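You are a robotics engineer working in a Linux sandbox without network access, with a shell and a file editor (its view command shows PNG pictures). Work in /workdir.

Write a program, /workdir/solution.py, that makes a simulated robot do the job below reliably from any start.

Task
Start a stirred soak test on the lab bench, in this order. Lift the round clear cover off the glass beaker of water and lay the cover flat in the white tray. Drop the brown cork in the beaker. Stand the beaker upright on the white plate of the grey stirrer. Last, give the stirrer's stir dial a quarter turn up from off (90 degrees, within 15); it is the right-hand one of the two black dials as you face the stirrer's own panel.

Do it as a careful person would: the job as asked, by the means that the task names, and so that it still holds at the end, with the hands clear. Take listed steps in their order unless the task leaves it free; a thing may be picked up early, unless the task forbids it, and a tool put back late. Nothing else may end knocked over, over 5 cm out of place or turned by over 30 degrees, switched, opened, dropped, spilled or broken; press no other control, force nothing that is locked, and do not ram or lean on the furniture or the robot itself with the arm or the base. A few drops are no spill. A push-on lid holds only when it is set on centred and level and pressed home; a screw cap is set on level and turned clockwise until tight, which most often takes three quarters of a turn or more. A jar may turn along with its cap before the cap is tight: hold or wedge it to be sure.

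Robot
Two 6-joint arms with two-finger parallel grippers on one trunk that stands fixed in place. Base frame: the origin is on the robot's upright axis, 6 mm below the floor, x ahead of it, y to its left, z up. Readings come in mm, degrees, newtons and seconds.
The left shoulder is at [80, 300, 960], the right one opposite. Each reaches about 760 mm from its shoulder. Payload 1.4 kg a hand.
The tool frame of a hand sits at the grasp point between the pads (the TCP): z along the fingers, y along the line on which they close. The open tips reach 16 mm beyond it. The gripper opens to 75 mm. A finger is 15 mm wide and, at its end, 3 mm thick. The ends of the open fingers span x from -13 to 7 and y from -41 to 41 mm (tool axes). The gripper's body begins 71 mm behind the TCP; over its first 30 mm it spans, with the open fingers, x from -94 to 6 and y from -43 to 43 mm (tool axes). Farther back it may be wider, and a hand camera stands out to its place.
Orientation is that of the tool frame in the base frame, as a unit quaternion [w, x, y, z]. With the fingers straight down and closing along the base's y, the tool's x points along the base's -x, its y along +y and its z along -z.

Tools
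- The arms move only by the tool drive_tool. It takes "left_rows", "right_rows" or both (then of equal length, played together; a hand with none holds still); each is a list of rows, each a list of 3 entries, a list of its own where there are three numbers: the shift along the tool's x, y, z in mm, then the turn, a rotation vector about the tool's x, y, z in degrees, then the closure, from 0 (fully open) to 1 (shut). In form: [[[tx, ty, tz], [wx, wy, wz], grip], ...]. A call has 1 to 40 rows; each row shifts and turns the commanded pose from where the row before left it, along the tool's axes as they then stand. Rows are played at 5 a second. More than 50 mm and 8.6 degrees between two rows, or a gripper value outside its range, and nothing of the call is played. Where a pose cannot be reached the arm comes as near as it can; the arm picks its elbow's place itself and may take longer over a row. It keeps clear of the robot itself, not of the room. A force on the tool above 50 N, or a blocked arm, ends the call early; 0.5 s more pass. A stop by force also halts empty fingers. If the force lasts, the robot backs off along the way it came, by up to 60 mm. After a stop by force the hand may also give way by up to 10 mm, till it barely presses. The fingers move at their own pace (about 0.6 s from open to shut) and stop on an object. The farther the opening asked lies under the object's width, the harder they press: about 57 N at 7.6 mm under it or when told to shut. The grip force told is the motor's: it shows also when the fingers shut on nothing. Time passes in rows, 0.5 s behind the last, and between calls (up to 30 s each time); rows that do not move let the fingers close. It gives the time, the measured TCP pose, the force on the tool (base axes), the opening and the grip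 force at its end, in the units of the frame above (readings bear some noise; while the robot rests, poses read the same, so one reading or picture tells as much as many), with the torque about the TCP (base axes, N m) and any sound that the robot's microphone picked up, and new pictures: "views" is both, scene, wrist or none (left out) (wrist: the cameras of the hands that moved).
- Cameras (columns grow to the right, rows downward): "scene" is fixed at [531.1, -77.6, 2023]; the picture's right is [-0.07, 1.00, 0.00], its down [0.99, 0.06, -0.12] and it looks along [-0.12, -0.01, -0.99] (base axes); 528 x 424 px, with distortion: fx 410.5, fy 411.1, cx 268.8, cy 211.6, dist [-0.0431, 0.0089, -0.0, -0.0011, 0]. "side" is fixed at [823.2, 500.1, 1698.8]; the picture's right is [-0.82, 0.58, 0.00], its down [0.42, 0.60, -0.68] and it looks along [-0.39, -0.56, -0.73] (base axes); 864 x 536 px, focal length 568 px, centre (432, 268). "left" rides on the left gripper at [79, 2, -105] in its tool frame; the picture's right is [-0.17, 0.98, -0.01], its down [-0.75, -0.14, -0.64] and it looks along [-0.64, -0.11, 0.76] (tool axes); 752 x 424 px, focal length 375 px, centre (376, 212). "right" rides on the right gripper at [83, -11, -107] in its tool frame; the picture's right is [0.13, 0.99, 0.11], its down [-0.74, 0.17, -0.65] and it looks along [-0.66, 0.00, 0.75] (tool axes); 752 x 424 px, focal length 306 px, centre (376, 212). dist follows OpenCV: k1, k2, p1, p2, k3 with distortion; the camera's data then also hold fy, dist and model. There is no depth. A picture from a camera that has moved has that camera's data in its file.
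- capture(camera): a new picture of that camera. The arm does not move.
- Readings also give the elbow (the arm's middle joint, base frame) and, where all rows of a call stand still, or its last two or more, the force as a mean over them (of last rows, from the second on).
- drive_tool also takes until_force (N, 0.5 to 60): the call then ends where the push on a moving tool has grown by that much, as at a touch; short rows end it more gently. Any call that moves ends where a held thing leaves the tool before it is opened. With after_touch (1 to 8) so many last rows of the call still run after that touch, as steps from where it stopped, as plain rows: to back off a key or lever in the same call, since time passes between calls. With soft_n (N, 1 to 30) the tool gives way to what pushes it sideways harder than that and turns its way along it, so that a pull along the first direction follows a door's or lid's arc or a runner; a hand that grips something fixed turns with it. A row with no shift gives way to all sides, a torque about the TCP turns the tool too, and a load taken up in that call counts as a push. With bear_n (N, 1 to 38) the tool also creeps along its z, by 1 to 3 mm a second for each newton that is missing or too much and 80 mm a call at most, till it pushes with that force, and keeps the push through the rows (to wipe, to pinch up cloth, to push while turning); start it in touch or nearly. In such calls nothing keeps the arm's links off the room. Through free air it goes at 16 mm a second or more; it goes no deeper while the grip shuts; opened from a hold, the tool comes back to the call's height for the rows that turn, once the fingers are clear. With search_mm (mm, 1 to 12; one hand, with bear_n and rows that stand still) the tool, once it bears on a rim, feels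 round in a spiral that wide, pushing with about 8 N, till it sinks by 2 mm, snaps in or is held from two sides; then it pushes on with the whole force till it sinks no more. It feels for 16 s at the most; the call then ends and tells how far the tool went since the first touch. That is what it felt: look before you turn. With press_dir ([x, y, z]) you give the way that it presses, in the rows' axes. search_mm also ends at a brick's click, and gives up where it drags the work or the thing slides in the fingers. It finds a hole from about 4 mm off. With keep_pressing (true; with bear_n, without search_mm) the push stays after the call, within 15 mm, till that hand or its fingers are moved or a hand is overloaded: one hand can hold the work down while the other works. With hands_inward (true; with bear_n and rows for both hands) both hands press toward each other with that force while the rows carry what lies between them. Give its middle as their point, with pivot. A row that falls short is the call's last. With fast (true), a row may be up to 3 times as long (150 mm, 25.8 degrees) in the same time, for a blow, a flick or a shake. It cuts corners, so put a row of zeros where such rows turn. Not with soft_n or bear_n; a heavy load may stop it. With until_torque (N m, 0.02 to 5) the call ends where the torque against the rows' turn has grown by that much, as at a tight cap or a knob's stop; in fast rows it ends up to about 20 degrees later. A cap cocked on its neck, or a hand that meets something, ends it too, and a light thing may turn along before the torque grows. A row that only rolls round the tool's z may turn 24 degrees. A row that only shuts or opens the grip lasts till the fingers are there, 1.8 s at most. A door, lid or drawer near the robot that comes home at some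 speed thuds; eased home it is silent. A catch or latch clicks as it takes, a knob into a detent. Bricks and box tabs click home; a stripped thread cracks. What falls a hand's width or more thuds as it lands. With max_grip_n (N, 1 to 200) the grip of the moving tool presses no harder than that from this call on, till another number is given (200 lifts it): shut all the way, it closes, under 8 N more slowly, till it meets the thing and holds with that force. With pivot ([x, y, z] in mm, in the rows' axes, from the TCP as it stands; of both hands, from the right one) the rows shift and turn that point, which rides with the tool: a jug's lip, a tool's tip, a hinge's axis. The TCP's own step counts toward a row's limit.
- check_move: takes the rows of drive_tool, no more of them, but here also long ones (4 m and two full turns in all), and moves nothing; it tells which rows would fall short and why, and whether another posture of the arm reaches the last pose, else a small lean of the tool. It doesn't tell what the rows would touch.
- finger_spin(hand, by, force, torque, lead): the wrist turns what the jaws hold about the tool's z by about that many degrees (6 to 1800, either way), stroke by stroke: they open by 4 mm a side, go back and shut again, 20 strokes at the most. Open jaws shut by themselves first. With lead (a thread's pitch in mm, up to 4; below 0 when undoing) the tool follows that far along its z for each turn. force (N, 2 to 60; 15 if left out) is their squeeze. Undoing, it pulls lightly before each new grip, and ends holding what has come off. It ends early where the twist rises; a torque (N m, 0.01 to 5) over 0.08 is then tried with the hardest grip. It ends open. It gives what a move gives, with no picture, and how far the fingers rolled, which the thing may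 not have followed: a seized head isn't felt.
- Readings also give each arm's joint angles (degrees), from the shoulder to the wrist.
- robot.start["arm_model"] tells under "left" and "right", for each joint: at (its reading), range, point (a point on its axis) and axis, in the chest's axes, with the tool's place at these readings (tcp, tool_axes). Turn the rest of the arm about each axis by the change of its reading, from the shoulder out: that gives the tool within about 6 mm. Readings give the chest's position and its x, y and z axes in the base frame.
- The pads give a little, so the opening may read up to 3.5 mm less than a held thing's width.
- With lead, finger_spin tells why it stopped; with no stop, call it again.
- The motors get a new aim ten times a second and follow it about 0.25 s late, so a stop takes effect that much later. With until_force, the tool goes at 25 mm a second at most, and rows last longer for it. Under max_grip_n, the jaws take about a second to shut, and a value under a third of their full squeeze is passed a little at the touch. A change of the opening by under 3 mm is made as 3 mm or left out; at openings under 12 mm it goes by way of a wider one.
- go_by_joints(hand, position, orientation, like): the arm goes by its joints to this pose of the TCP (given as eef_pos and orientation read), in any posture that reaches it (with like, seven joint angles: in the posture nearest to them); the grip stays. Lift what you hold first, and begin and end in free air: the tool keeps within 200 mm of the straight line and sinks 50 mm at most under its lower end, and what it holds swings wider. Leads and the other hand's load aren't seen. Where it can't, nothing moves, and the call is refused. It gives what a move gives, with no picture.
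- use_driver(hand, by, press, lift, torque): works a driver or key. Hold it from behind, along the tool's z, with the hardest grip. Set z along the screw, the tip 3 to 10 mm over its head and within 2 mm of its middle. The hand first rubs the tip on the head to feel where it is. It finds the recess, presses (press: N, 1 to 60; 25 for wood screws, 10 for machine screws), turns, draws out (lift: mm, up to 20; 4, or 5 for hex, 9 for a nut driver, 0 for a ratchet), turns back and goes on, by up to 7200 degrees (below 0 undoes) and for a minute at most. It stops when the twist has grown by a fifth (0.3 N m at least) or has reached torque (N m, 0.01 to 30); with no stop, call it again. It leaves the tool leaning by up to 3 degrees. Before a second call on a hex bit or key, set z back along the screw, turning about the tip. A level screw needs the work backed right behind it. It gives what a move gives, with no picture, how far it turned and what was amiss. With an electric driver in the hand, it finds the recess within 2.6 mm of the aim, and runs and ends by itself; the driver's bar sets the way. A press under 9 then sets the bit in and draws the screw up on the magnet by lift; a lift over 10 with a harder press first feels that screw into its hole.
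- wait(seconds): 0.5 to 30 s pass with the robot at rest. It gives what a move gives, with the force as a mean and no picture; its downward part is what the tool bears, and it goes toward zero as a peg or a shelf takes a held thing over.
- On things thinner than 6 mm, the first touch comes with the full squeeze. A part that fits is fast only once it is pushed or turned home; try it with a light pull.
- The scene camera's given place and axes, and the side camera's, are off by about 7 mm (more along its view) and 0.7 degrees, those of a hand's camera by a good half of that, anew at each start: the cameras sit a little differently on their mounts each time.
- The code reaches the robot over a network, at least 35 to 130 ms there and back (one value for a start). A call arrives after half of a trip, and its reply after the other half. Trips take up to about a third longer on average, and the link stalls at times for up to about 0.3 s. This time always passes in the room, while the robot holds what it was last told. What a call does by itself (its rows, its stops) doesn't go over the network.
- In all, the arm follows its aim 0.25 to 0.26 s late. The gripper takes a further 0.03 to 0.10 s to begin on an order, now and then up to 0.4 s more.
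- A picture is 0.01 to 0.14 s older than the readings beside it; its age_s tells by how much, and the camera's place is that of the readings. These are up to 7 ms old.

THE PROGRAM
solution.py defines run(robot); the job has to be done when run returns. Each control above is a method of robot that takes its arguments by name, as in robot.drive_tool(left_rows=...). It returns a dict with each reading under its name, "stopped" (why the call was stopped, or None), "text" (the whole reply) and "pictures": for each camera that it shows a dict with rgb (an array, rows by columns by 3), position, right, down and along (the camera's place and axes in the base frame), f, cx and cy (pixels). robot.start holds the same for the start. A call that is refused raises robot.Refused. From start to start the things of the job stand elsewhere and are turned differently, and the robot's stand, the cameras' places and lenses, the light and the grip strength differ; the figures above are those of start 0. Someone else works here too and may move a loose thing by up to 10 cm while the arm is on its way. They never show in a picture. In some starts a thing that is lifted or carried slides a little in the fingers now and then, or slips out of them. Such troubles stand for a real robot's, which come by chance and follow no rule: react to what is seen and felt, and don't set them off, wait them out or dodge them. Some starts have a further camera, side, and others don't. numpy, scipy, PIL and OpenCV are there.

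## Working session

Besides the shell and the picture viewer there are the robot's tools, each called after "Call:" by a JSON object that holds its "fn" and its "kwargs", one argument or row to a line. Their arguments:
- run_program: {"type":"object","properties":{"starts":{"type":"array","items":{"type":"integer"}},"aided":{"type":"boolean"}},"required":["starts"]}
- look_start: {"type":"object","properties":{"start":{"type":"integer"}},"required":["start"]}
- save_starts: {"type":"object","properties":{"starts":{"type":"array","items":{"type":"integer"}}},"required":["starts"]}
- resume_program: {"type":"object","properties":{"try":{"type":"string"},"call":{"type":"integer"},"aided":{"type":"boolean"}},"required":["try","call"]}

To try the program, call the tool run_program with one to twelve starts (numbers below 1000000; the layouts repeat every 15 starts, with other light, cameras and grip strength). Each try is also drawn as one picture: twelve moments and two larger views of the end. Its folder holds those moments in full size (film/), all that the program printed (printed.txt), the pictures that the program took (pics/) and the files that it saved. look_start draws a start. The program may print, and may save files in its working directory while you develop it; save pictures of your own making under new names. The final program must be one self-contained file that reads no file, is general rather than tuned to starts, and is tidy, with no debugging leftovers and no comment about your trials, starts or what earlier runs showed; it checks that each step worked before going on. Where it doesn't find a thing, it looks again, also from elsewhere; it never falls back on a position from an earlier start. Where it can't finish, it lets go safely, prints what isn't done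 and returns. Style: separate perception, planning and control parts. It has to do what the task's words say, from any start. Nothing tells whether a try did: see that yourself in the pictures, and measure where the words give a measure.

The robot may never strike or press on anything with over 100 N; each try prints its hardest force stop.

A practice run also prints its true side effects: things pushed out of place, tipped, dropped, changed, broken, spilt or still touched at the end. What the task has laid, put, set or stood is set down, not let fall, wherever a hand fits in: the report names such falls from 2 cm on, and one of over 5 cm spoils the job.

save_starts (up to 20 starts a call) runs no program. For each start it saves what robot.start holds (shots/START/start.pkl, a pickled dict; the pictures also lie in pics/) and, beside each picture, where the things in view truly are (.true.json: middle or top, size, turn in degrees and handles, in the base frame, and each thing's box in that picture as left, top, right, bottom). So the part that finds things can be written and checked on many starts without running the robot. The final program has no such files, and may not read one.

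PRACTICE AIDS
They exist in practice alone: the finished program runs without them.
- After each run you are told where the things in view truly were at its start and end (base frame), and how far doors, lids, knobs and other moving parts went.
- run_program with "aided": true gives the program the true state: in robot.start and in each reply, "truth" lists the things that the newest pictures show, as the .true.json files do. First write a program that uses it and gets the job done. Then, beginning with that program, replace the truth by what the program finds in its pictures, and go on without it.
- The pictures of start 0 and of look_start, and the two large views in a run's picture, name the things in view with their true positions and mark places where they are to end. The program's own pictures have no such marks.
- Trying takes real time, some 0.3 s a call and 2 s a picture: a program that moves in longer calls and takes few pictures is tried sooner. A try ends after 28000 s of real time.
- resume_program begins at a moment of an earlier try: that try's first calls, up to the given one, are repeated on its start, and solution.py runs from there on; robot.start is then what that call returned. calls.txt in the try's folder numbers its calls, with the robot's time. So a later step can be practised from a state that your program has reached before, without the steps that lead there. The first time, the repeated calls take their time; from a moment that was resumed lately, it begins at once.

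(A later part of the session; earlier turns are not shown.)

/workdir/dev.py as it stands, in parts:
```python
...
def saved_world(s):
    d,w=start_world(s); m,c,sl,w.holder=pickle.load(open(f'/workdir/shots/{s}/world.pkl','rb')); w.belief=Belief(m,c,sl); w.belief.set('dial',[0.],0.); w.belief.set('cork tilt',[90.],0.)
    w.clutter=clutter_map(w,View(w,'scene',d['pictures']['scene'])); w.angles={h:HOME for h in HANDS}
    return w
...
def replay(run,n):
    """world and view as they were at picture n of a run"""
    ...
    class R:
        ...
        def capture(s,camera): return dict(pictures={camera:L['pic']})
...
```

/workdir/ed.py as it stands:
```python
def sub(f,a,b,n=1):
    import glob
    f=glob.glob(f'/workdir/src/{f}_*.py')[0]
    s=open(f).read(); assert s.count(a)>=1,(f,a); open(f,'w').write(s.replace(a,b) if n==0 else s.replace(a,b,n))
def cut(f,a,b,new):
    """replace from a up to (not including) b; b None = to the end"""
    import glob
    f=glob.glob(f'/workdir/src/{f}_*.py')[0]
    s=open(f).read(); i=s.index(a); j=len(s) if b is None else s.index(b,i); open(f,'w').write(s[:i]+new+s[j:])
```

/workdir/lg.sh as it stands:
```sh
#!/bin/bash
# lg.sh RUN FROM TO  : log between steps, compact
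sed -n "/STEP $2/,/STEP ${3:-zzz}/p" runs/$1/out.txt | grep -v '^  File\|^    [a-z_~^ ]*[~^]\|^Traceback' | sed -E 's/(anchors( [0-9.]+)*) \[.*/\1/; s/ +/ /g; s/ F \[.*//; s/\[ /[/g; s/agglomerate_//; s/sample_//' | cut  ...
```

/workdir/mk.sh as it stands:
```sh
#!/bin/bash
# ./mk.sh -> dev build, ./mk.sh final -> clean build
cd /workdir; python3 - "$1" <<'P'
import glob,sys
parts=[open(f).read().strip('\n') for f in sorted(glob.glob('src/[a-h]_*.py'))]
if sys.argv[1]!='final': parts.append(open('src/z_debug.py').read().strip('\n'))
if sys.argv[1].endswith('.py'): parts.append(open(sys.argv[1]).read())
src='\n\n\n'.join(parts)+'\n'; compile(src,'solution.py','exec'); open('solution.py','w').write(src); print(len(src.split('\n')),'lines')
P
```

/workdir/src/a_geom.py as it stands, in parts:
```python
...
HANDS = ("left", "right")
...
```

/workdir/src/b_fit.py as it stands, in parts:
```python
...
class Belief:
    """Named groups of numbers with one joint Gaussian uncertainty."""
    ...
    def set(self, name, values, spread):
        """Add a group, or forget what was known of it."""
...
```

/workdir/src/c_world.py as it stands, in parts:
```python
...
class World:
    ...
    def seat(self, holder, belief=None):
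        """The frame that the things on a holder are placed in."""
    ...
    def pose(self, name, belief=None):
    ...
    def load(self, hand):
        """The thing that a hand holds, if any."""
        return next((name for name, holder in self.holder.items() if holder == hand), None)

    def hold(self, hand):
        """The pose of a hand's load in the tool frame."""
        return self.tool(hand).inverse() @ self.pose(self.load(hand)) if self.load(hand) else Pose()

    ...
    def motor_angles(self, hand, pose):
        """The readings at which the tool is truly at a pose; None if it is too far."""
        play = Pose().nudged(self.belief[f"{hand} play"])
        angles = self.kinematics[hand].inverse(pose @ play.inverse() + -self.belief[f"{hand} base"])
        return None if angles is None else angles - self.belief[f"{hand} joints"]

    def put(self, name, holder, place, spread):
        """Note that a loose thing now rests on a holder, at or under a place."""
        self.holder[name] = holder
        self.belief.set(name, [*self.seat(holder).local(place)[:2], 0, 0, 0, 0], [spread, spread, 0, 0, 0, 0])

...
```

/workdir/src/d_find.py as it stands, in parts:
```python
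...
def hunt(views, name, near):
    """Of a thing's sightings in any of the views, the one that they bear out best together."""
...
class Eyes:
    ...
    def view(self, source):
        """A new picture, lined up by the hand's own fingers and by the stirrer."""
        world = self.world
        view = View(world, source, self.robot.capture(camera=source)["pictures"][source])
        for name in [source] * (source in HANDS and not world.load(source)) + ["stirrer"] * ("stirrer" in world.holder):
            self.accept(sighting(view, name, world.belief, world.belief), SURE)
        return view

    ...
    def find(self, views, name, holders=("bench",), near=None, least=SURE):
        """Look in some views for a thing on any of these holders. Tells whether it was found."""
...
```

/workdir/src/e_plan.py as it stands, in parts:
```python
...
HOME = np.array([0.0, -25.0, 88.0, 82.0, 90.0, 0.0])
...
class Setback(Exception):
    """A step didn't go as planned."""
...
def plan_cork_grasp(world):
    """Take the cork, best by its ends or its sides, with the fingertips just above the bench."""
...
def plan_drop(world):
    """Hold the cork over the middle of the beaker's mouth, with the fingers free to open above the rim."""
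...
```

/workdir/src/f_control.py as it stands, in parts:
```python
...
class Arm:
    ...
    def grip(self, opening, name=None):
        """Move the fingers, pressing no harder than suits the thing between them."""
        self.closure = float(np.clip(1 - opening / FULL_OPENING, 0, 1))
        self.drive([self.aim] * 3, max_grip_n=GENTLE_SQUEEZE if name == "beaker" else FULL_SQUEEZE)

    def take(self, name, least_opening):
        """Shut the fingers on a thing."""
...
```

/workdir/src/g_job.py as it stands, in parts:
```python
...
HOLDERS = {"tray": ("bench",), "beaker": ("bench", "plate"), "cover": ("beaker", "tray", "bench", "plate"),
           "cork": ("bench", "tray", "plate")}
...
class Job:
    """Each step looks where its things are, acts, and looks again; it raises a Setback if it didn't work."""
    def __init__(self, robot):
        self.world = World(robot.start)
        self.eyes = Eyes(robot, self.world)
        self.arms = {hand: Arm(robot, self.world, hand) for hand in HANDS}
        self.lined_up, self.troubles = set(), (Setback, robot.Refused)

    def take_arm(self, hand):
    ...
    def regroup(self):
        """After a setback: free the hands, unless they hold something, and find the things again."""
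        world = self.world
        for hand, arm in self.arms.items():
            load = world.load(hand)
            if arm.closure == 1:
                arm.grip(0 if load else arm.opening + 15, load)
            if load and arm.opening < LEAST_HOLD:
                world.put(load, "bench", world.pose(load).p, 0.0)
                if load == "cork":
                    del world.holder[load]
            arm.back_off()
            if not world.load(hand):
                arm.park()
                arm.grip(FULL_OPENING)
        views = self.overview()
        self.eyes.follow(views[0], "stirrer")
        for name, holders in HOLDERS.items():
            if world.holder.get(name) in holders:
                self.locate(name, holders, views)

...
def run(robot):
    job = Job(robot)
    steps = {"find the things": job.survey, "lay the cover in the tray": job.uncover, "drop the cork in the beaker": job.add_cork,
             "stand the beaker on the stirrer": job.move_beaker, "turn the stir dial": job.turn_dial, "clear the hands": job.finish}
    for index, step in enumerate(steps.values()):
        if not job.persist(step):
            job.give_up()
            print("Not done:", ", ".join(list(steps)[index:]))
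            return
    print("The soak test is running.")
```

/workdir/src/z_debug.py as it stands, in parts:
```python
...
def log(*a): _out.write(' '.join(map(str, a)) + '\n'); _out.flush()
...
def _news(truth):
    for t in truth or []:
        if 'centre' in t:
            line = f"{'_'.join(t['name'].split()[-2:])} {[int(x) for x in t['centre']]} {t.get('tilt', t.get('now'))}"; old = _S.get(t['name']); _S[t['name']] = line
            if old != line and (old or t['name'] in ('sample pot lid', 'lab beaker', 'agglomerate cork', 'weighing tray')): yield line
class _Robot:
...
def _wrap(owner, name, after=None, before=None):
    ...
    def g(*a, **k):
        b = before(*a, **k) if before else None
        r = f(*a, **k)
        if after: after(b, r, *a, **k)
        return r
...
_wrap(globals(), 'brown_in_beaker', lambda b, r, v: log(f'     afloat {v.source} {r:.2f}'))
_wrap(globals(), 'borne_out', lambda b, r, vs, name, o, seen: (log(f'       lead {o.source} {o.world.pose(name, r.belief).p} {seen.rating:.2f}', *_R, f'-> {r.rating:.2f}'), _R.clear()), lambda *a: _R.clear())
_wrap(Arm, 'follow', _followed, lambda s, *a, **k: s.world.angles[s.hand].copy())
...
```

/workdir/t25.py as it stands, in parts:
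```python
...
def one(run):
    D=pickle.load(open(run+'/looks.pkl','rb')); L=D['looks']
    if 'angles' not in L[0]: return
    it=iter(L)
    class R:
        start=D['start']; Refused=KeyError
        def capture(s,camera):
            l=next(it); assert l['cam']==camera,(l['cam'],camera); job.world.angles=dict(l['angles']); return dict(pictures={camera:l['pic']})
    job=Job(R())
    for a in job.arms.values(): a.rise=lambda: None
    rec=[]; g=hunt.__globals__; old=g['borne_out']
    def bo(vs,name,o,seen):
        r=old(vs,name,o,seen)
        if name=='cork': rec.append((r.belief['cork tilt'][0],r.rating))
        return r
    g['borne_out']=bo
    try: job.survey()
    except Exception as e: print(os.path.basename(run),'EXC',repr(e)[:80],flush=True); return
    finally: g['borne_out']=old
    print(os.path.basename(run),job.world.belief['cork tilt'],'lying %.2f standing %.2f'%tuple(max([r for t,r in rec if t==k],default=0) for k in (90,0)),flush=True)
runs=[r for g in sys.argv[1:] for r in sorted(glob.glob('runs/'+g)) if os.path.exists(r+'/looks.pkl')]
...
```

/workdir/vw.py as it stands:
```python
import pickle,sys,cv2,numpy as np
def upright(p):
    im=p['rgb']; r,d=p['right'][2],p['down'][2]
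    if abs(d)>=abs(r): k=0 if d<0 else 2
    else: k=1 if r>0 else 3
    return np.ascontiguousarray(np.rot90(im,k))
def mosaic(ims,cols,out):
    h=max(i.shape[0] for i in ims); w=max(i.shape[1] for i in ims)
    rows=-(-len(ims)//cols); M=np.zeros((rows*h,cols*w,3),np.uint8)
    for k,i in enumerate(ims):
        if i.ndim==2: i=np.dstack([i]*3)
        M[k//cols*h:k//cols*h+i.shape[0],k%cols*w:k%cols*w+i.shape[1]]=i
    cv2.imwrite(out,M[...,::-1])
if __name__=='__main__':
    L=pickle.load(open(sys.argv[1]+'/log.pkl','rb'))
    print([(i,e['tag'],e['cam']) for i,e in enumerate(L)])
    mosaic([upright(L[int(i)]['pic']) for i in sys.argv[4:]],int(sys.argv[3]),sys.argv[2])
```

```bash
cd /workdir && for s in 11 0; do echo "== $s"; W=170 ./lg.sh 021_start$s move_beaker turn_dial | grep -v "lead\|anchors\|zero" | grep -v "^ [lr] n[123] " | head -64; done
```

```text
== 11
STEP move_beaker call 66 real 257
 SETBACK no hand has the reach and the room to carry the beaker
 PLAN carry the beaker left c40 y0 p7 r0 4.3s
 PLAN carry the beaker right c4 y10 p34 r0 0.0s
 PLAN carry the beaker right c4 y10 p34 r0 0.0s
 r GRIP 75.0 -> 74.6 0.0 shift [0. 0. 0.]
 r n4 at [606. -160. 964.9] miss [1.1 1.6 1.2]
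 PIC 25 right call 69 t 158
 PIC 26 scene call 70 t 158
 PIC 27 side call 71 t 158
 seen beaker True bench [682.3 -125.4 852.6] tilt 0.0 moved [0.2 -0.4 0.1] in tool [18.1 -4. 138.8] dia 67.3
 r n7 at [652.4 -138. 918.8] miss [-1.7 1.9 -2. ]
 PIC 28 right call 73 t 165
 PIC 29 scene call 74 t 165
 PIC 30 side call 75 t 165
 seen beaker True bench [682.3 -125.3 852.8] tilt 0.0 moved [0.2 0.2 0.1] in tool [36.6 0.1 63.8] dia 67.2
 PIC 31 right call 83 t 178
 seen beaker True 0.46 0.56 0.56 bench [684.2 -122.7 852.9] tilt 0.0 moved [1.9 2.5 0. ] in tool [35.2 -0.1 32.6] dia 67.2
 r GRIP 0.0 -> 64.9 17.1 shift [0.8 0.5 0.9]
 r n5 at [672.7 -126.4 903.3] miss [-5.8 -1.1 -15.8]
 r n4 at [680.3 -126.5 920.1] miss [1.7 -1.2 0.9]
 PIC 32 right call 87 t 184 cork [683, -125, 897] 90 lab_beaker [682, -125, 918] 0
 seen beaker True 0.74 right [682.3 -125.8 872.2] tilt 0.8 moved [-2.8 -1.3 1.6] in tool [36.8 -0.1 28.9] dia 67.3
 PLAN set the beaker down right c0 y-0 p33 r-0 0.0s
 TEXT stopped in row 7 (right hand): the held thing left the tool; the commanded pose is now the measured one ["right joints allow a turn about the tool's z of: [130.0, -
 SETBACK the right arm stopped short (stopped in row 7 (right hand): the held thing left the tool; the commanded pose is now the measured one)
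STEP regroup call 88 real 356
 l GRIP 75.0 -> 75.0 0.0 shift [-0. -0. -0.]
 r GRIP 0.0 -> 0.0 10.8 shift [0.1 -0.4 -0.2]
 r n18 at [263. -299.6 1159.4] miss [-1.5 0.5 11.1]
 r GRIP 75.0 -> 74.6 0.1 shift [-0.4 -0.6 0.2]
 PIC 33 scene call 94 t 197 cork [691, -110, 879] 90 lab_beaker [695, -118, 900] 0
 PIC 34 side call 95 t 197
 PIC 35 left call 96 t 197
 PIC 36 right call 97 t 197
 seen stirrer True 0.82 bench [747.8 56.9 852.8] tilt 0.0 moved [0.3 -0.2 0. ] dials [-0.]
 seen tray True bench [716.6 -280.7 852.8] tilt 0.0 moved [-1.3 1.5 -0. ] [81.9 151.8 120.3 26.8]
 seen beaker True bench [697.3 -116.8 852.8] tilt 0.0 moved [49.2 19.2 -0. ] dia 67.2
 seen cover True tray [721.8 -280.2 856.6] tilt 0.0 moved [-2.5 1.7 0. ]
STEP move_beaker call 97 real 400
 SETBACK no hand has the reach and the room to carry the beaker
 PLAN carry the beaker left c40 y0 p7 r0 4.5s
 PLAN carry the beaker right c7 y10 p31 r0 0.1s
 PLAN carry the beaker right c7 y10 p31 r0 0.1s
 r GRIP 75.0 -> 74.6 0.0 shift [0. 0. 0.]
 r n19 at [619.1 -155. 958.1] miss [-1.9 -0.7 -5.5]
 PIC 37 right call 100 t 234
 seen beaker True 0.61 0.62 0.62 bench [697. -116.4 852.6] tilt 0.0 moved [0. 0.5 -0.1] in tool [16.4 0.8 135.2] dia 67.3
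 r n7 at [667.6 -130.1 924.7] miss [0.2 0.5 0.3]
 PIC 38 right call 102 t 237
 seen beaker True 0.66 0.67 0.67 bench [696.8 -115.8 852.7] tilt 0.0 moved [-0.1 0.6 -0. ] in tool [45.2 -0.2 63.8] dia 67.3
 PIC 39 right call 108 t 244
 seen beaker True 0.60 0.62 0.62 bench [696.7 -115.7 852.7] tilt 0.0 moved [-0.1 0. 0. ] in tool [45.4 -0.2 30.7] dia 67.3
 r GRIP 0.0 -> 65.6 16.1 shift [0.5 0.4 0.7]
 r n5 at [690.2 -117.3 910.5] miss [-4.5 -0.8 -15.7]
 r n4 at [694.5 -119.9 920.6] miss [-0.3 -3.4 -5.6]
 PIC 40 right call 113 t 252 lab_beaker [693, -116, 915] 0
 seen beaker True 0.81 right [695.3 -115.2 868.8] tilt 0.4 moved [0.2 0.6 1.4] in tool [45. 0.1 30. ] dia 67.3
 PLAN set the beaker down right c0 y0 p31 r0 0.0s
 r n18 at [574.3 -95.4 927.1] miss [-0.1 2. -5.5]
 PIC 41 right call 115 t 257 lab_beaker [574, -94, 916] 3
 seen beaker True 0.27 0.74 0.73 0.73 0.73 0.35 0.52 right [578.1 -92.2 870.7] tilt 2.7 moved [3.1 1.4 -2.6] in tool [45.4 0.2 34.3] dia 67.3
 unload [-1.3 -2.9 4. ] -> [1.7 -0.3 1.8] [-0.1, -0.3, 0.5]
 r GRIP 75.0 -> 75.0 0.1 shift [1.3 0.4 1.9]
== 0
STEP move_beaker call 62 real 208
 SETBACK no hand has the reach and the room to carry the beaker
 PLAN carry the beaker right c54 y0 p7 r0 6.1s
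 PLAN carry the beaker right c1 y0 p31 r0 0.0s
 PLAN carry the beaker right c1 y0 p31 r0 0.0s
 r GRIP 75.0 -> 75.0 0.1 shift [0. 0. 0.]
 r n5 at [556. -175.8 1053.7] miss [-3.2 -3.4 -0.1]
 PIC 21 right call 65 t 141
 seen beaker True 0.67 0.68 0.68 bench [641.6 -151.7 933.3] tilt 0.0 moved [0. -0.4 -0. ] in tool [27.7 0.4 147.6] dia 74.0
 r n8 at [609.8 -159.9 1009.2] miss [-0.5 0.7 0.4]
 PIC 22 right call 67 t 144
 seen beaker True 0.75 bench [641.3 -151.2 933.4] tilt 0.0 moved [-0.1 0.3 0.1] in tool [47.5 0.7 66.4] dia 73.9
 PIC 23 right call 74 t 151
 seen beaker True 0.74 bench [641.2 -151.2 933.3] tilt 0.0 moved [-0.1 -0. 0. ] in tool [48.7 0.3 38.5] dia 73.9
 r GRIP 0.0 -> 72.9 18.7 shift [0.1 -0.1 0. ]
 r n5 at [626.7 -154.8 998.3] miss [-7. -1.1 -14.6]
 r n4 at [634.3 -154.7 1010.6] miss [0.6 -1.1 -2.3]
 PIC 24 right call 78 t 156 cork [648, -159, 977] 90 lab_beaker [647, -153, 999] 1
 seen beaker True 0.74 right [641.2 -153.1 949.1] tilt 0.5 moved [-0.3 -0.4 0.1] in tool [48.9 0.2 37.9] dia 73.9
 PLAN set the beaker down right c0 y0 p31 r0 0.0s
 r n7 at [514.4 -115.9 1020.6] miss [-0.1 -1. 0.5]
 PIC 25 right call 80 t 159 cork [528, -114, 986] 90 lab_beaker [527, -113, 1009] 0
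 seen beaker True 0.72 right [522.4 -113.5 958.4] tilt 0.4 moved [0.2 -0.1 -0.1] in tool [49. 0.1 38.1] dia 73.9
 r n4 at [513.8 -113.5 1001.4] miss [-0.3 0.8 0.3]
 unload [-0.4 0.8 6.5] -> [0.4 -0.1 1.2] [1.1, 1.4, 0.3]
 r GRIP 75.0 -> 75.0 0.1 shift [-0. 0.2 -0.2]
 r n14 at [459.1 -137.8 1032.2] miss [0.8 -0.5 1.3]
 PIC 26 right call 86 t 169 cork [533, -111, 963] 90 lab_beaker [528, -109, 985] 0
 seen beaker True 0.64 0.64 0.63 bench [522.9 -110.4 933.3] tilt 0.0 moved [0.2 0.5 0. ] in tool [52.2 0. 109.1] dia 73.9
 PLAN carry the beaker right c52 y0 p7 r0 4.8s
 r GRIP 75.0 -> 75.0 0.0 shift [0. 0. 0.]
 PIC 27 right call 89 t 179
 seen beaker True 0.67 0.68 0.68 bench [523. -110.2 933.3] tilt 0.0 moved [0.1 0.1 0. ] in tool [85.8 3. 119.8] dia 74.0
 r n8 at [486.3 -124.6 991.7] miss [-1.3 0.5 -2.6]
 PIC 28 right call 91 t 182
 PIC 29 scene call 92 t 182
 PIC 30 side call 93 t 182
 seen beaker True bench [522.6 -110.5 933.6] tilt 0.0 moved [-0.5 -0.3 0.2] in tool [53.4 0.5 44.2] dia 74.0
 PIC 31 right call 98 t 192
 PIC 32 scene call 99 t 192
 PIC 33 side call 100 t 192
 seen beaker True bench [524.8 -108.9 933.5] tilt 0.0 moved [2.2 1.7 0. ] in tool [58.4 0.4 21.1] dia 74.0
 r GRIP 0.0 -> 72.8 16.7 shift [0.3 0. 0.2]
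 r n5 at [508.5 -115.7 997.9] miss [-3.9 -1. -14.4]
 PIC 34 right call 104 t 201 cork [530, -112, 977] 90 lab_beaker [526, -111, 999] 1
 seen beaker True 0.66 0.65 0.66 0.65 0.54 0.57 0.34 right [522. -110.8 946.8] tilt 0.5 moved [-1.5 -0.6 -1.3] in tool [60.2 0.5 19.4] dia 74.0
 PLAN set the beaker down right c46 y15 p7 r0 0.0s
 TEXT stopped in row 6 (right hand): the held thing left the tool; the commanded pose is now the measured one ["right joints allow a turn about the tool's z of: [110.0, -
 SETBACK the right arm stopped short (stopped in row 6 (right hand): the held thing left the tool; the commanded pose is now the measured one)
STEP regroup call 105 real 415
 l GRIP 75.0 -> 74.8 0.0 shift [-0. -0.3 -0. ]
 r GRIP 0.0 -> 3.6 0.0 shift [0.3 -0.9 0.2]
 PIC 35 scene call 108 t 208 cork [506, -141, 961] 88 lab_beaker [517, -142, 985] 0
 PIC 36 side call 109 t 208 cork [505, -141, 962] 88
 PIC 37 left call 110 t 208
 seen stirrer True 0.81 bench [695.3 50.2 933.5] tilt 0.0 moved [-0. 0. -0.] dials [-0.]
 seen tray True bench [578.7 -382.3 933.5] tilt 0.0 moved [-0.2 -0.5 -0. ] [98.6 178.2 138.3 30.5]
 seen cover True 0.10 0.11 0.15 0.14 0.15 0.13 0.00 0.12 0.00 0.10 0.10 0.11 0.19 0.24 0.23 0.26 0.23 0.22 tray [584. -381.2 937.7] tilt 0.0 moved [-2.3 1. 0. ]
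STEP move_beaker call 110 real 465
 PLAN set the beaker down right c46 y15 p7 r0 0.0s
 r n10 at [667.2 31.5 1142.8] miss [1.4 1.9 16.7]
 PIC 38 right call 112 t 219
 seen beaker True 0.11 0.29 0.30 0.27 0.25 0.32 0.40 right [671.9 37. 1046.2] tilt 2.1 moved [-6.2 -4.5 -35.2] in tool [95.8 1.9 14.6] dia 74.0
 SETBACK the beaker has left the fingers
```

```bash
cd /workdir && cat fm.py pm.py
```

```text
import sys,cv2,glob
from vw import mosaic
k=float(sys.argv[1]); ims=[]
for a in sys.argv[2:]:
    if not a.isdigit(): d=glob.glob(f'runs/{a}')[0]; continue
    im=cv2.imread(f'{d}/f{int(a):02d}.jpg')
    if im is None: continue
    im=cv2.resize(im[...,::-1],None,fx=k,fy=k,interpolation=cv2.INTER_AREA if k<1 else cv2.INTER_CUBIC); cv2.putText(im,d.split('start')[-1]+':'+a,(4,16),0,.5,(255,255,0),2); ims.append(im)
mosaic(ims,max(1,min(len(ims),int(1600//max(i.shape[1] for i in ims)))),'v/a.png')
import sys,cv2,glob
from vw import mosaic
k=float(sys.argv[1]); ims=[]
for a in sys.argv[2:]:
    if not a.isdigit(): d=glob.glob(f'runs/{a}')[0]; continue
    f=glob.glob(f'{d}/pics/{int(a):03d}_*.png')[0]; im=cv2.imread(f)
    if 'left' in f or 'right' in f: im=im[::-1,::-1]
    im=cv2.resize(im[...,::-1].copy(),None,fx=k,fy=k,interpolation=cv2.INTER_AREA if k<1 else cv2.INTER_CUBIC); cv2.putText(im,d.split('start')[-1]+':'+a,(4,16),0,.5,(255,255,0),2); ims.append(im)
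mosaic(ims,max(1,min(len(ims),int(1600//max(i.shape[1] for i in ims)))),'v/a.png')
```

```bash
cd /workdir && cp src_bak_1246/f_control.py src_bak_1246/g_job.py src/ && python3 - <<'P'
from ed import *
sub('g','''        self.lined_up, self.troubles = set(), (Setback, robot.Refused)
''','''        self.lined_up, self.troubles, self.beaker_fell = set(), (Setback, robot.Refused), False
''')
sub('g','''                world.put(load, "bench", world.pose(load).p, 0.0)
''','''                world.put(load, "bench", world.pose(load).p, 0.0)
                self.beaker_fell |= load == "beaker"
''')
cut('g','''            print("Not done:"''',None,'''            print("Not done:", ", ".join(list(steps)[index:]))
            break
    else:
        print("All steps are done.")
    if job.beaker_fell:
        print("The beaker fell from the fingers on the way, so water may have been spilt.")
''')
P
cat > t26.py <<'P'
from dev import *
D=pickle.load(open('runs/018_start64/looks.pkl','rb'))
for ns in ([20,21,22,23],[20,22,23],[24,25,26],[30,31,32],[30,32]):
    w,E,v,T=replay(D,ns[0]); views=[v]
    for n in ns[1:]:
        L=D['looks'][n-1]; E.robot.capture=lambda camera,L=L: dict(pictures={camera:L['pic']}); views.append(E.view(L['cam']))
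    rec=[]; g=hunt.__globals__; old=g['borne_out']
    def bo(vs,name,o,seen):
        r=old(vs,name,o,seen); rec.append((r.belief['cork tilt'][0],r.rating)); return r
    g['borne_out']=bo; ok=E.find(views,'cork',HOLDERS['cork']); g['borne_out']=old
    print(ns,ok,'lying %.2f standing %.2f'%tuple(max([r for t,r in rec if t==k],default=0) for k in (90,0)),w.pose('cork').p if ok else '',T.get('agglomerate cork',{}).get('centre'))
    if ok:
        w.clutter=None; w.opening={h:64 for h in HANDS}; p=plan_cork_grasp(w); z=p.poses[0].R[:,2]; print('   grasp',p.hand,round(p.cost),'pitch',-np.degrees(np.arcsin(z[2])),p.poses[0].p)
        w.angles[p.hand]=w.motor_angles(p.hand,p.poses[0]); w.take('cork',p.hand); p=plan_drop(w); print('   drop: cork middle over rim',(p.poses[0]@w.hold(p.hand)).p-w.seat('beaker').p,(p.poses[0]@w.hold(p.hand)).R[:,2])
P
./mk.sh && python3 t26.py
```

```text
1901 lines
[20, 21, 22, 23] True lying 0.31 standing 0.55 [523.23 424.28 825.45] [523.0, 425.0, 828.0]
   grasp left 0 pitch 65.0 [518.68 423.06 833.18]
   drop: cork middle over rim [ 0.    0.   21.91] [-0.32  0.12  0.94]
[20, 22, 23] True lying 0.52 standing 0.33 [506.71 411.62 816.04] [523.0, 425.0, 828.0]
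   grasp left 0 pitch 65.0 [502.14 410.48 824.76]
   drop: cork middle over rim [ 0.    0.   20.98] [ 0.88 -0.32  0.34]
[24, 25, 26] True lying 0.29 standing 0.52 [522.76 424.97 825.25] [523.0, 425.0, 828.0]
   grasp left 0 pitch 65.0 [518.21 423.75 832.98]
   drop: cork middle over rim [ 0.    0.   21.91] [-0.32  0.12  0.94]
[30, 31, 32] True lying 0.26 standing 0.58 [522.29 424.95 825.21] [523.0, 425.0, 828.0]
   grasp left 0 pitch 65.0 [517.74 423.72 832.94]
   drop: cork middle over rim [ 0.    0.   21.91] [-0.32  0.12  0.94]
[30, 32] False lying 0.26 standing 0.00  [523.0, 425.0, 828.0]
```

```bash
cd /workdir && python3 - <<'P'
import pickle,base64
D=pickle.load(open('runs/018_start64/looks.pkl','rb')); L=D['looks'][19]
blob=base64.b64encode(pickle.dumps((L['belief'],L['holder']))).decode()
open('inj_stand.py','w').write(f'''# dev: resume with a standing cork, no side camera
import base64
def _survey(s):
    w = s.world; b, w.holder = pickle.loads(base64.b64decode("{blob}")); w.belief = Belief(*b); w.belief.set("cork tilt", [90.], 0.)
    s.eyes.fixed = ['scene']; s.lined_up = set(HANDS)
    for a in s.arms.values(): a.aim = HOME
    w.clutter = None
Job.survey = _survey
''')
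open('inj_stuck.py','w').write('''# dev: the hand's load can't be delivered
def _never(*a): raise Setback("injected")
def _pick(b, r, s):
    y = s.world.pose('beaker').p[1]; n = 'plan_lay' if y > 105 else 'plan_drop' if y > 0 else 'plan_set_down'
    globals()[n] = _never; log('  INJECT', n)
_wrap(Job, 'survey', _pick)
''')
P
./mk.sh inj_stand.py; sed -n 60,68p runs/018_start64/calls.txt | cut -c1-100
```

```text
1912 lines
60 142.0 s drive_tool
61 142.1 s capture
62 142.4 s capture
63 142.7 s capture
64 143.1 s capture
65 168.1 s drive_tool
66 169.6 s drive_tool
67 169.7 s capture
68 170.0 s capture
```

Call:
{"fn": "resume_program", "kwargs": {
  "try": "018_start64",
  "call": 64,
  "aided": true
}}

```text
start 64: the program ran to its end; ended at 143 s after 0 calls; force stops 0; side effects: none; picture: runs/022_start64/film.png
truly, at the start (base frame, mm): sample pot lid middle [618.0, 82.0, 898.0], turned -167.0 degrees; white weighing tray top [582.0, -172.0, 812.0], turned -9.0 degrees; agglomerate cork middle [548.0, 425.0, 819.0], turned -179.0 degrees; lab beaker middle [620.0, 82.0, 852.0], turned -167.0 degrees; plate top [659.0, 266.0, 901.0], turned -79.0 degrees; stirrer plate stir dial middle [525.0, 199.0, 854.0], turned to 0.0 degrees (shut 0.0, open 180.0); stirrer plate heat dial middle [509.0, 281.0, 854.0], turned to 270.0 degrees (shut 270.0, open 0.0); water jug middle [601.0, -368.0, 874.0], turned -56.0 degrees; weighing tray middle [582.0, -172.0, 822.0], turned -9.0 degrees; stirrer plate middle [645.0, 264.0, 854.0], turned -79.0 degrees; lab bottle middle [532.0, 558.0, 875.0], turned -141.0 degrees; cap middle [532.0, 558.0, 935.0], turned -141.0 degrees; soak jar middle [560.0, -562.0, 855.0], turned -61.0 degrees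; wet bench left drawer middle [613.0, 514.0, 703.0], slid to 0.0 (shut 0.0, open 307.0); wet bench right drawer middle [625.0, -69.0, 703.0], slid to 0.0 (shut 0.0, open 307.0); soak jar middle [659.0, -577.0, 855.0], turned -72.0 degrees
truly, at the end (base frame, mm): sample pot lid middle [612.0, -164.0, 814.0], turned 172.0 degrees; white weighing tray top [582.0, -172.0, 812.0], turned -9.0 degrees; agglomerate cork middle [523.0, 425.0, 828.0], turned -101.0 degrees; lab beaker middle [621.0, 83.0, 852.0], turned -167.0 degrees; plate top [659.0, 266.0, 901.0], turned -79.0 degrees; stirrer plate stir dial middle [525.0, 199.0, 854.0], turned to 0.0 degrees (shut 0.0, open 180.0); stirrer plate heat dial middle [509.0, 281.0, 854.0], turned to 270.0 degrees (shut 270.0, open 0.0); cap middle [532.0, 558.0, 935.0], turned -141.0 degrees; water jug middle [601.0, -368.0, 874.0], turned -56.0 degrees
truly, parts that move: stirrer plate stir dial turns from 0 (shut) to 180 (open) degrees: 0 at the start, 0 to 0 on the way, 0 at the end; stirrer plate heat dial turns from 270 (shut) to 0 (open) degrees: 270 at the start, 270 to 270 on the way, 270 at the end; wet bench left drawer slides from 0 (shut) to 307 (open) mm: 0 at the start, 0 to 0 on the way, 0 at the end; wet bench right drawer slides from 0 (shut) to 307 (open) mm: 0 at the start, 0 to 0 on the way, 0 at the end; lab balance tare button slides from 0 (shut) to 2 (open) mm: -0 at the start, -0 to -0 on the way, -0 at the end; lab balance side door slides from 0 (shut) to 100 (open) mm: 0 at the start, 0 to 0 on the way, 0 at the end
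EXC KeyError: 'left'
```

```bash
cd /workdir && tail -8 runs/022_start64/out.txt | cut -c1-160; cat >> inj_stand.py <<'E'
_run2 = run
def run(robot):
    for c in ('left', 'right', 'scene'): robot.start['pictures'][c] = robot.capture(camera=c)['pictures'][c]
    _run2(robot)
E
./mk.sh inj_stand.py
```

```text
  File "solution.py", line 1860, in g
    r = f(*a, **k)
  File "solution.py", line 549, in __init__
    self.mounts = {hand: read_pose(start, hand).inverse() @ Picture(start["pictures"][hand]).pose for hand in HANDS}
                                                                    ~~~~~~~~~~~~~~~~~^^^^^^
KeyError: 'left'

END calls 0 real 155 clock 0
1916 lines
```

Call:
{"fn": "resume_program", "kwargs": {
  "try": "018_start64",
  "call": 64,
  "aided": true
}}

```text
start 64: the program ran to its end; ended at 307 s after 87 calls; force stops 0; side effects: none; picture: runs/023_start64/film.png
truly, at the start (base frame, mm): sample pot lid middle [618.0, 82.0, 898.0], turned -167.0 degrees; white weighing tray top [582.0, -172.0, 812.0], turned -9.0 degrees; agglomerate cork middle [548.0, 425.0, 819.0], turned -179.0 degrees; lab beaker middle [620.0, 82.0, 852.0], turned -167.0 degrees; plate top [659.0, 266.0, 901.0], turned -79.0 degrees; stirrer plate stir dial middle [525.0, 199.0, 854.0], turned to 0.0 degrees (shut 0.0, open 180.0); stirrer plate heat dial middle [509.0, 281.0, 854.0], turned to 270.0 degrees (shut 270.0, open 0.0); water jug middle [601.0, -368.0, 874.0], turned -56.0 degrees; weighing tray middle [582.0, -172.0, 822.0], turned -9.0 degrees; stirrer plate middle [645.0, 264.0, 854.0], turned -79.0 degrees; lab bottle middle [532.0, 558.0, 875.0], turned -141.0 degrees; cap middle [532.0, 558.0, 935.0], turned -141.0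 degrees; soak jar middle [560.0, -562.0, 855.0], turned -61.0 degrees; wet bench left drawer middle [613.0, 514.0, 703.0], slid to 0.0 (shut 0.0, open 307.0); wet bench right drawer middle [625.0, -69.0, 703.0], slid to 0.0 (shut 0.0, open 307.0); soak jar middle [659.0, -577.0, 855.0], turned -72.0 degrees
truly, at the end (base frame, mm): sample pot lid middle [612.0, -164.0, 814.0], turned 172.0 degrees; white weighing tray top [582.0, -172.0, 812.0], turned -9.0 degrees; agglomerate cork middle [661.0, 262.0, 925.0], turned 109.0 degrees; lab beaker middle [661.0, 265.0, 945.0], turned -178.0 degrees; plate top [659.0, 266.0, 901.0], turned -79.0 degrees; stirrer plate stir dial middle [525.0, 199.0, 854.0], turned to 90.1 degrees (shut 0.0, open 180.0); stirrer plate heat dial middle [509.0, 281.0, 854.0], turned to 270.0 degrees (shut 270.0, open 0.0); cap middle [532.0, 558.0, 935.0], turned -141.0 degrees; water jug middle [601.0, -368.0, 874.0], turned -56.0 degrees
truly, parts that move: stirrer plate stir dial turns from 0 (shut) to 180 (open) degrees: 0 at the start, 0 to 90.4 on the way, 90.1 at the end; stirrer plate heat dial turns from 270 (shut) to 0 (open) degrees: 270 at the start, 270 to 270 on the way, 270 at the end; wet bench left drawer slides from 0 (shut) to 307 (open) mm: 0 at the start, 0 to 0 on the way, 0 at the end; wet bench right drawer slides from 0 (shut) to 307 (open) mm: 0 at the start, 0 to 0 on the way, 0 at the end; lab balance tare button slides from 0 (shut) to 2 (open) mm: -0 at the start, -0 to -0 on the way, -0 at the end
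Setback: the cork isn't in the beaker
All steps are done.
```

```bash
cd /workdir && ./mk.sh inj_stuck.py
```

```text
1910 lines
```

Call:
{"fn": "run_program", "kwargs": {
  "starts": [62,64,41],
  "aided": true
}}

```text
start 62: the program ran to its end; ended at 155 s after 61 calls; force stops 0; side effects: none; picture: runs/024_start62/film.png
truly, at the start (base frame, mm): sample pot lid middle [651.0, 130.0, 923.0], turned -167.0 degrees; white weighing tray top [611.0, -62.0, 836.0], turned 180.0 degrees; agglomerate cork middle [546.0, 491.0, 843.0], turned -174.0 degrees; lab beaker middle [653.0, 130.0, 876.0], turned -167.0 degrees; plate top [674.0, 312.0, 925.0], turned -84.0 degrees; stirrer plate stir dial middle [532.0, 256.0, 878.0], turned to 0.0 degrees (shut 0.0, open 180.0); stirrer plate heat dial middle [524.0, 339.0, 878.0], turned to 270.0 degrees (shut 270.0, open 0.0); stirrer plate middle [659.0, 310.0, 879.0], turned -84.0 degrees; water jug middle [681.0, -223.0, 904.0], turned -79.0 degrees; soak jar middle [624.0, -517.0, 888.0], turned -107.0 degrees; weighing tray middle [611.0, -62.0, 847.0], turned 180.0 degrees; lab bottle middle [531.0, 630.0, 891.0], turned -110.0 degrees; cap middle [531.0, 630.0, 944.0], turned -110.0 degrees; wet bench left drawer middle [604.0, 585.0, 726.0], slid to 0.0 (shut 0.0, open 310.0); soak jar middle [734.0, -516.0, 888.0], turned -132.0 degrees; wet bench right drawer middle [662.0, -1.0, 726.0], slid to -0.0 (shut 0.0, open 310.0)
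truly, at the end (base frame, mm): sample pot lid middle [653.0, 130.0, 923.0], turned -167.0 degrees; white weighing tray top [611.0, -62.0, 836.0], turned 180.0 degrees; agglomerate cork middle [546.0, 491.0, 843.0], turned -174.0 degrees; lab beaker middle [653.0, 130.0, 876.0], turned -167.0 degrees; plate top [674.0, 312.0, 925.0], turned -84.0 degrees; stirrer plate stir dial middle [532.0, 256.0, 878.0], turned to 0.0 degrees (shut 0.0, open 180.0); stirrer plate heat dial middle [524.0, 339.0, 878.0], turned to 270.0 degrees (shut 270.0, open 0.0)
truly, parts that move: stirrer plate stir dial turns from 0 (shut) to 180 (open) degrees: 0 at the start, 0 to 0 on the way, 0 at the end; stirrer plate heat dial turns from 270 (shut) to 0 (open) degrees: 270 at the start, 270 to 270 on the way, 270 at the end; wet bench left drawer slides from 0 (shut) to 310 (open) mm: 0 at the start, 0 to 0 on the way, 0 at the end; wet bench right drawer slides from 0 (shut) to 310 (open) mm: -0 at the start, -0 to -0 on the way, -0 at the end; lab balance tare button slides from 0 (shut) to 2 (open) mm: -0 at the start, -0 to -0 on the way, -0 at the end; lab balance side door slides from 0 (shut) to 101 (open) mm: 0 at the start, 0 to 0 on the way, 0 at the end
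Setback: injected
Setback: injected
Setback: injected
Setback: injected
Setback: injected
Setback: injected
Not done: lay the cover in the tray, drop the cork in the beaker, stand the beaker on the stirrer, turn the stir dial, clear the hands

start 64: the program ran to its end; ended at 209 s after 85 calls; force stops 0; side effects: none; picture: runs/024_start64/film.png
truly, at the start (base frame, mm): sample pot lid middle [618.0, 82.0, 898.0], turned -167.0 degrees; white weighing tray top [582.0, -172.0, 812.0], turned -9.0 degrees; agglomerate cork middle [548.0, 425.0, 819.0], turned -179.0 degrees; lab beaker middle [620.0, 82.0, 852.0], turned -167.0 degrees; plate top [659.0, 266.0, 901.0], turned -79.0 degrees; stirrer plate stir dial middle [525.0, 199.0, 854.0], turned to 0.0 degrees (shut 0.0, open 180.0); stirrer plate heat dial middle [509.0, 281.0, 854.0], turned to 270.0 degrees (shut 270.0, open 0.0); water jug middle [601.0, -368.0, 874.0], turned -56.0 degrees; weighing tray middle [582.0, -172.0, 822.0], turned -9.0 degrees; stirrer plate middle [645.0, 264.0, 854.0], turned -79.0 degrees; lab bottle middle [532.0, 558.0, 875.0], turned -141.0 degrees; cap middle [532.0, 558.0, 935.0], turned -141.0 degrees; soak jar middle [560.0, -562.0, 855.0], turned -61.0 degrees; wet bench left drawer middle [613.0, 514.0, 703.0], slid to 0.0 (shut 0.0, open 307.0); wet bench right drawer middle [625.0, -69.0, 703.0], slid to 0.0 (shut 0.0, open 307.0); soak jar middle [659.0, -577.0, 855.0], turned -72.0 degrees
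truly, at the end (base frame, mm): sample pot lid middle [590.0, -173.0, 814.0], turned 171.0 degrees; white weighing tray top [582.0, -172.0, 812.0], turned -9.0 degrees; agglomerate cork middle [546.0, 429.0, 819.0], turned -178.0 degrees; lab beaker middle [621.0, 83.0, 852.0], turned -167.0 degrees; plate top [659.0, 266.0, 901.0], turned -79.0 degrees; stirrer plate stir dial middle [525.0, 199.0, 854.0], turned to 0.0 degrees (shut 0.0, open 180.0); stirrer plate heat dial middle [509.0, 281.0, 854.0], turned to 270.0 degrees (shut 270.0, open 0.0); cap middle [532.0, 558.0, 935.0], turned -141.0 degrees; water jug middle [601.0, -368.0, 874.0], turned -56.0 degrees
truly, parts that move: stirrer plate stir dial turns from 0 (shut) to 180 (open) degrees: 0 at the start, 0 to 0 on the way, 0 at the end; stirrer plate heat dial turns from 270 (shut) to 0 (open) degrees: 270 at the start, 270 to 270 on the way, 270 at the end; wet bench left drawer slides from 0 (shut) to 307 (open) mm: 0 at the start, 0 to 0 on the way, 0 at the end; wet bench right drawer slides from 0 (shut) to 307 (open) mm: 0 at the start, 0 to 0 on the way, 0 at the end; lab balance tare button slides from 0 (shut) to 2 (open) mm: -0 at the start, -0 to -0 on the way, -0 at the end; lab balance side door slides from 0 (shut) to 100 (open) mm: 0 at the start, 0 to 0 on the way, 0 at the end
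Setback: injected
Setback: injected
Setback: injected
Setback: injected
Setback: injected
Setback: injected
Not done: drop the cork in the beaker, stand the beaker on the stirrer, turn the stir dial, clear the hands

start 41: the program ran to its end; ended at 236 s after 113 calls; force stops 0; side effects: none; picture: runs/024_start41/film.png
truly, at the start (base frame, mm): sample pot lid middle [680.0, -127.0, 948.0], turned -169.0 degrees; white weighing tray top [714.0, -281.0, 858.0], turned 82.0 degrees; agglomerate cork middle [618.0, 242.0, 865.0], turned 180.0 degrees; lab beaker middle [681.0, -126.0, 900.0], turned -169.0 degrees; plate top [744.0, 56.0, 950.0], turned -77.0 degrees; stirrer plate stir dial middle [607.0, -22.0, 902.0], turned to 0.0 degrees (shut 0.0, open 180.0); lab bottle middle [603.0, 405.0, 917.0], turned -114.0 degrees; cap middle [603.0, 405.0, 973.0], turned -114.0 degrees; stirrer plate heat dial middle [587.0, 63.0, 902.0], turned to 270.0 degrees (shut 270.0, open 0.0); weighing tray middle [714.0, -281.0, 868.0], turned 82.0 degrees; wet bench right drawer middle [686.0, -273.0, 745.0], slid to -0.0 (shut 0.0, open 319.0); wet bench left drawer middle [687.0, 333.0, 745.0], slid to 0.0 (shut 0.0, open 319.0); water jug middle [600.0, -575.0, 929.0], turned -37.0 degrees; stirrer plate middle [729.0, 52.0, 902.0], turned -77.0 degrees
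truly, at the end (base frame, mm): sample pot lid middle [718.0, -281.0, 860.0], turned 178.0 degrees; white weighing tray top [714.0, -281.0, 858.0], turned 82.0 degrees; agglomerate cork middle [683.0, -121.0, 880.0], turned -59.0 degrees; lab beaker middle [687.0, -125.0, 900.0], turned -173.0 degrees; plate top [744.0, 56.0, 950.0], turned -77.0 degrees; stirrer plate stir dial middle [607.0, -22.0, 902.0], turned to 0.0 degrees (shut 0.0, open 180.0); cap middle [603.0, 405.0, 973.0], turned -114.0 degrees; lab bottle middle [603.0, 405.0, 917.0], turned -114.0 degrees
truly, parts that move: stirrer plate stir dial turns from 0 (shut) to 180 (open) degrees: 0 at the start, 0 to 0 on the way, 0 at the end; stirrer plate heat dial turns from 270 (shut) to 0 (open) degrees: 270 at the start, 270 to 270 on the way, 270 at the end; wet bench right drawer slides from 0 (shut) to 319 (open) mm: -0 at the start, -0 to -0 on the way, -0 at the end; wet bench left drawer slides from 0 (shut) to 319 (open) mm: 0 at the start, 0 to 0 on the way, 0 at the end; lab balance tare button slides from 0 (shut) to 2 (open) mm: -0 at the start, -0 to -0 on the way, -0 at the end; lab balance side door slides from 0 (shut) to 104 (open) mm: 0 at the start, 0 to 0 on the way, 0 at the end
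Setback: injected
Setback: injected
Setback: injected
Setback: injected
Setback: injected
Setback: injected
Not done: stand the beaker on the stirrer, turn the stir dial, clear the hands
```

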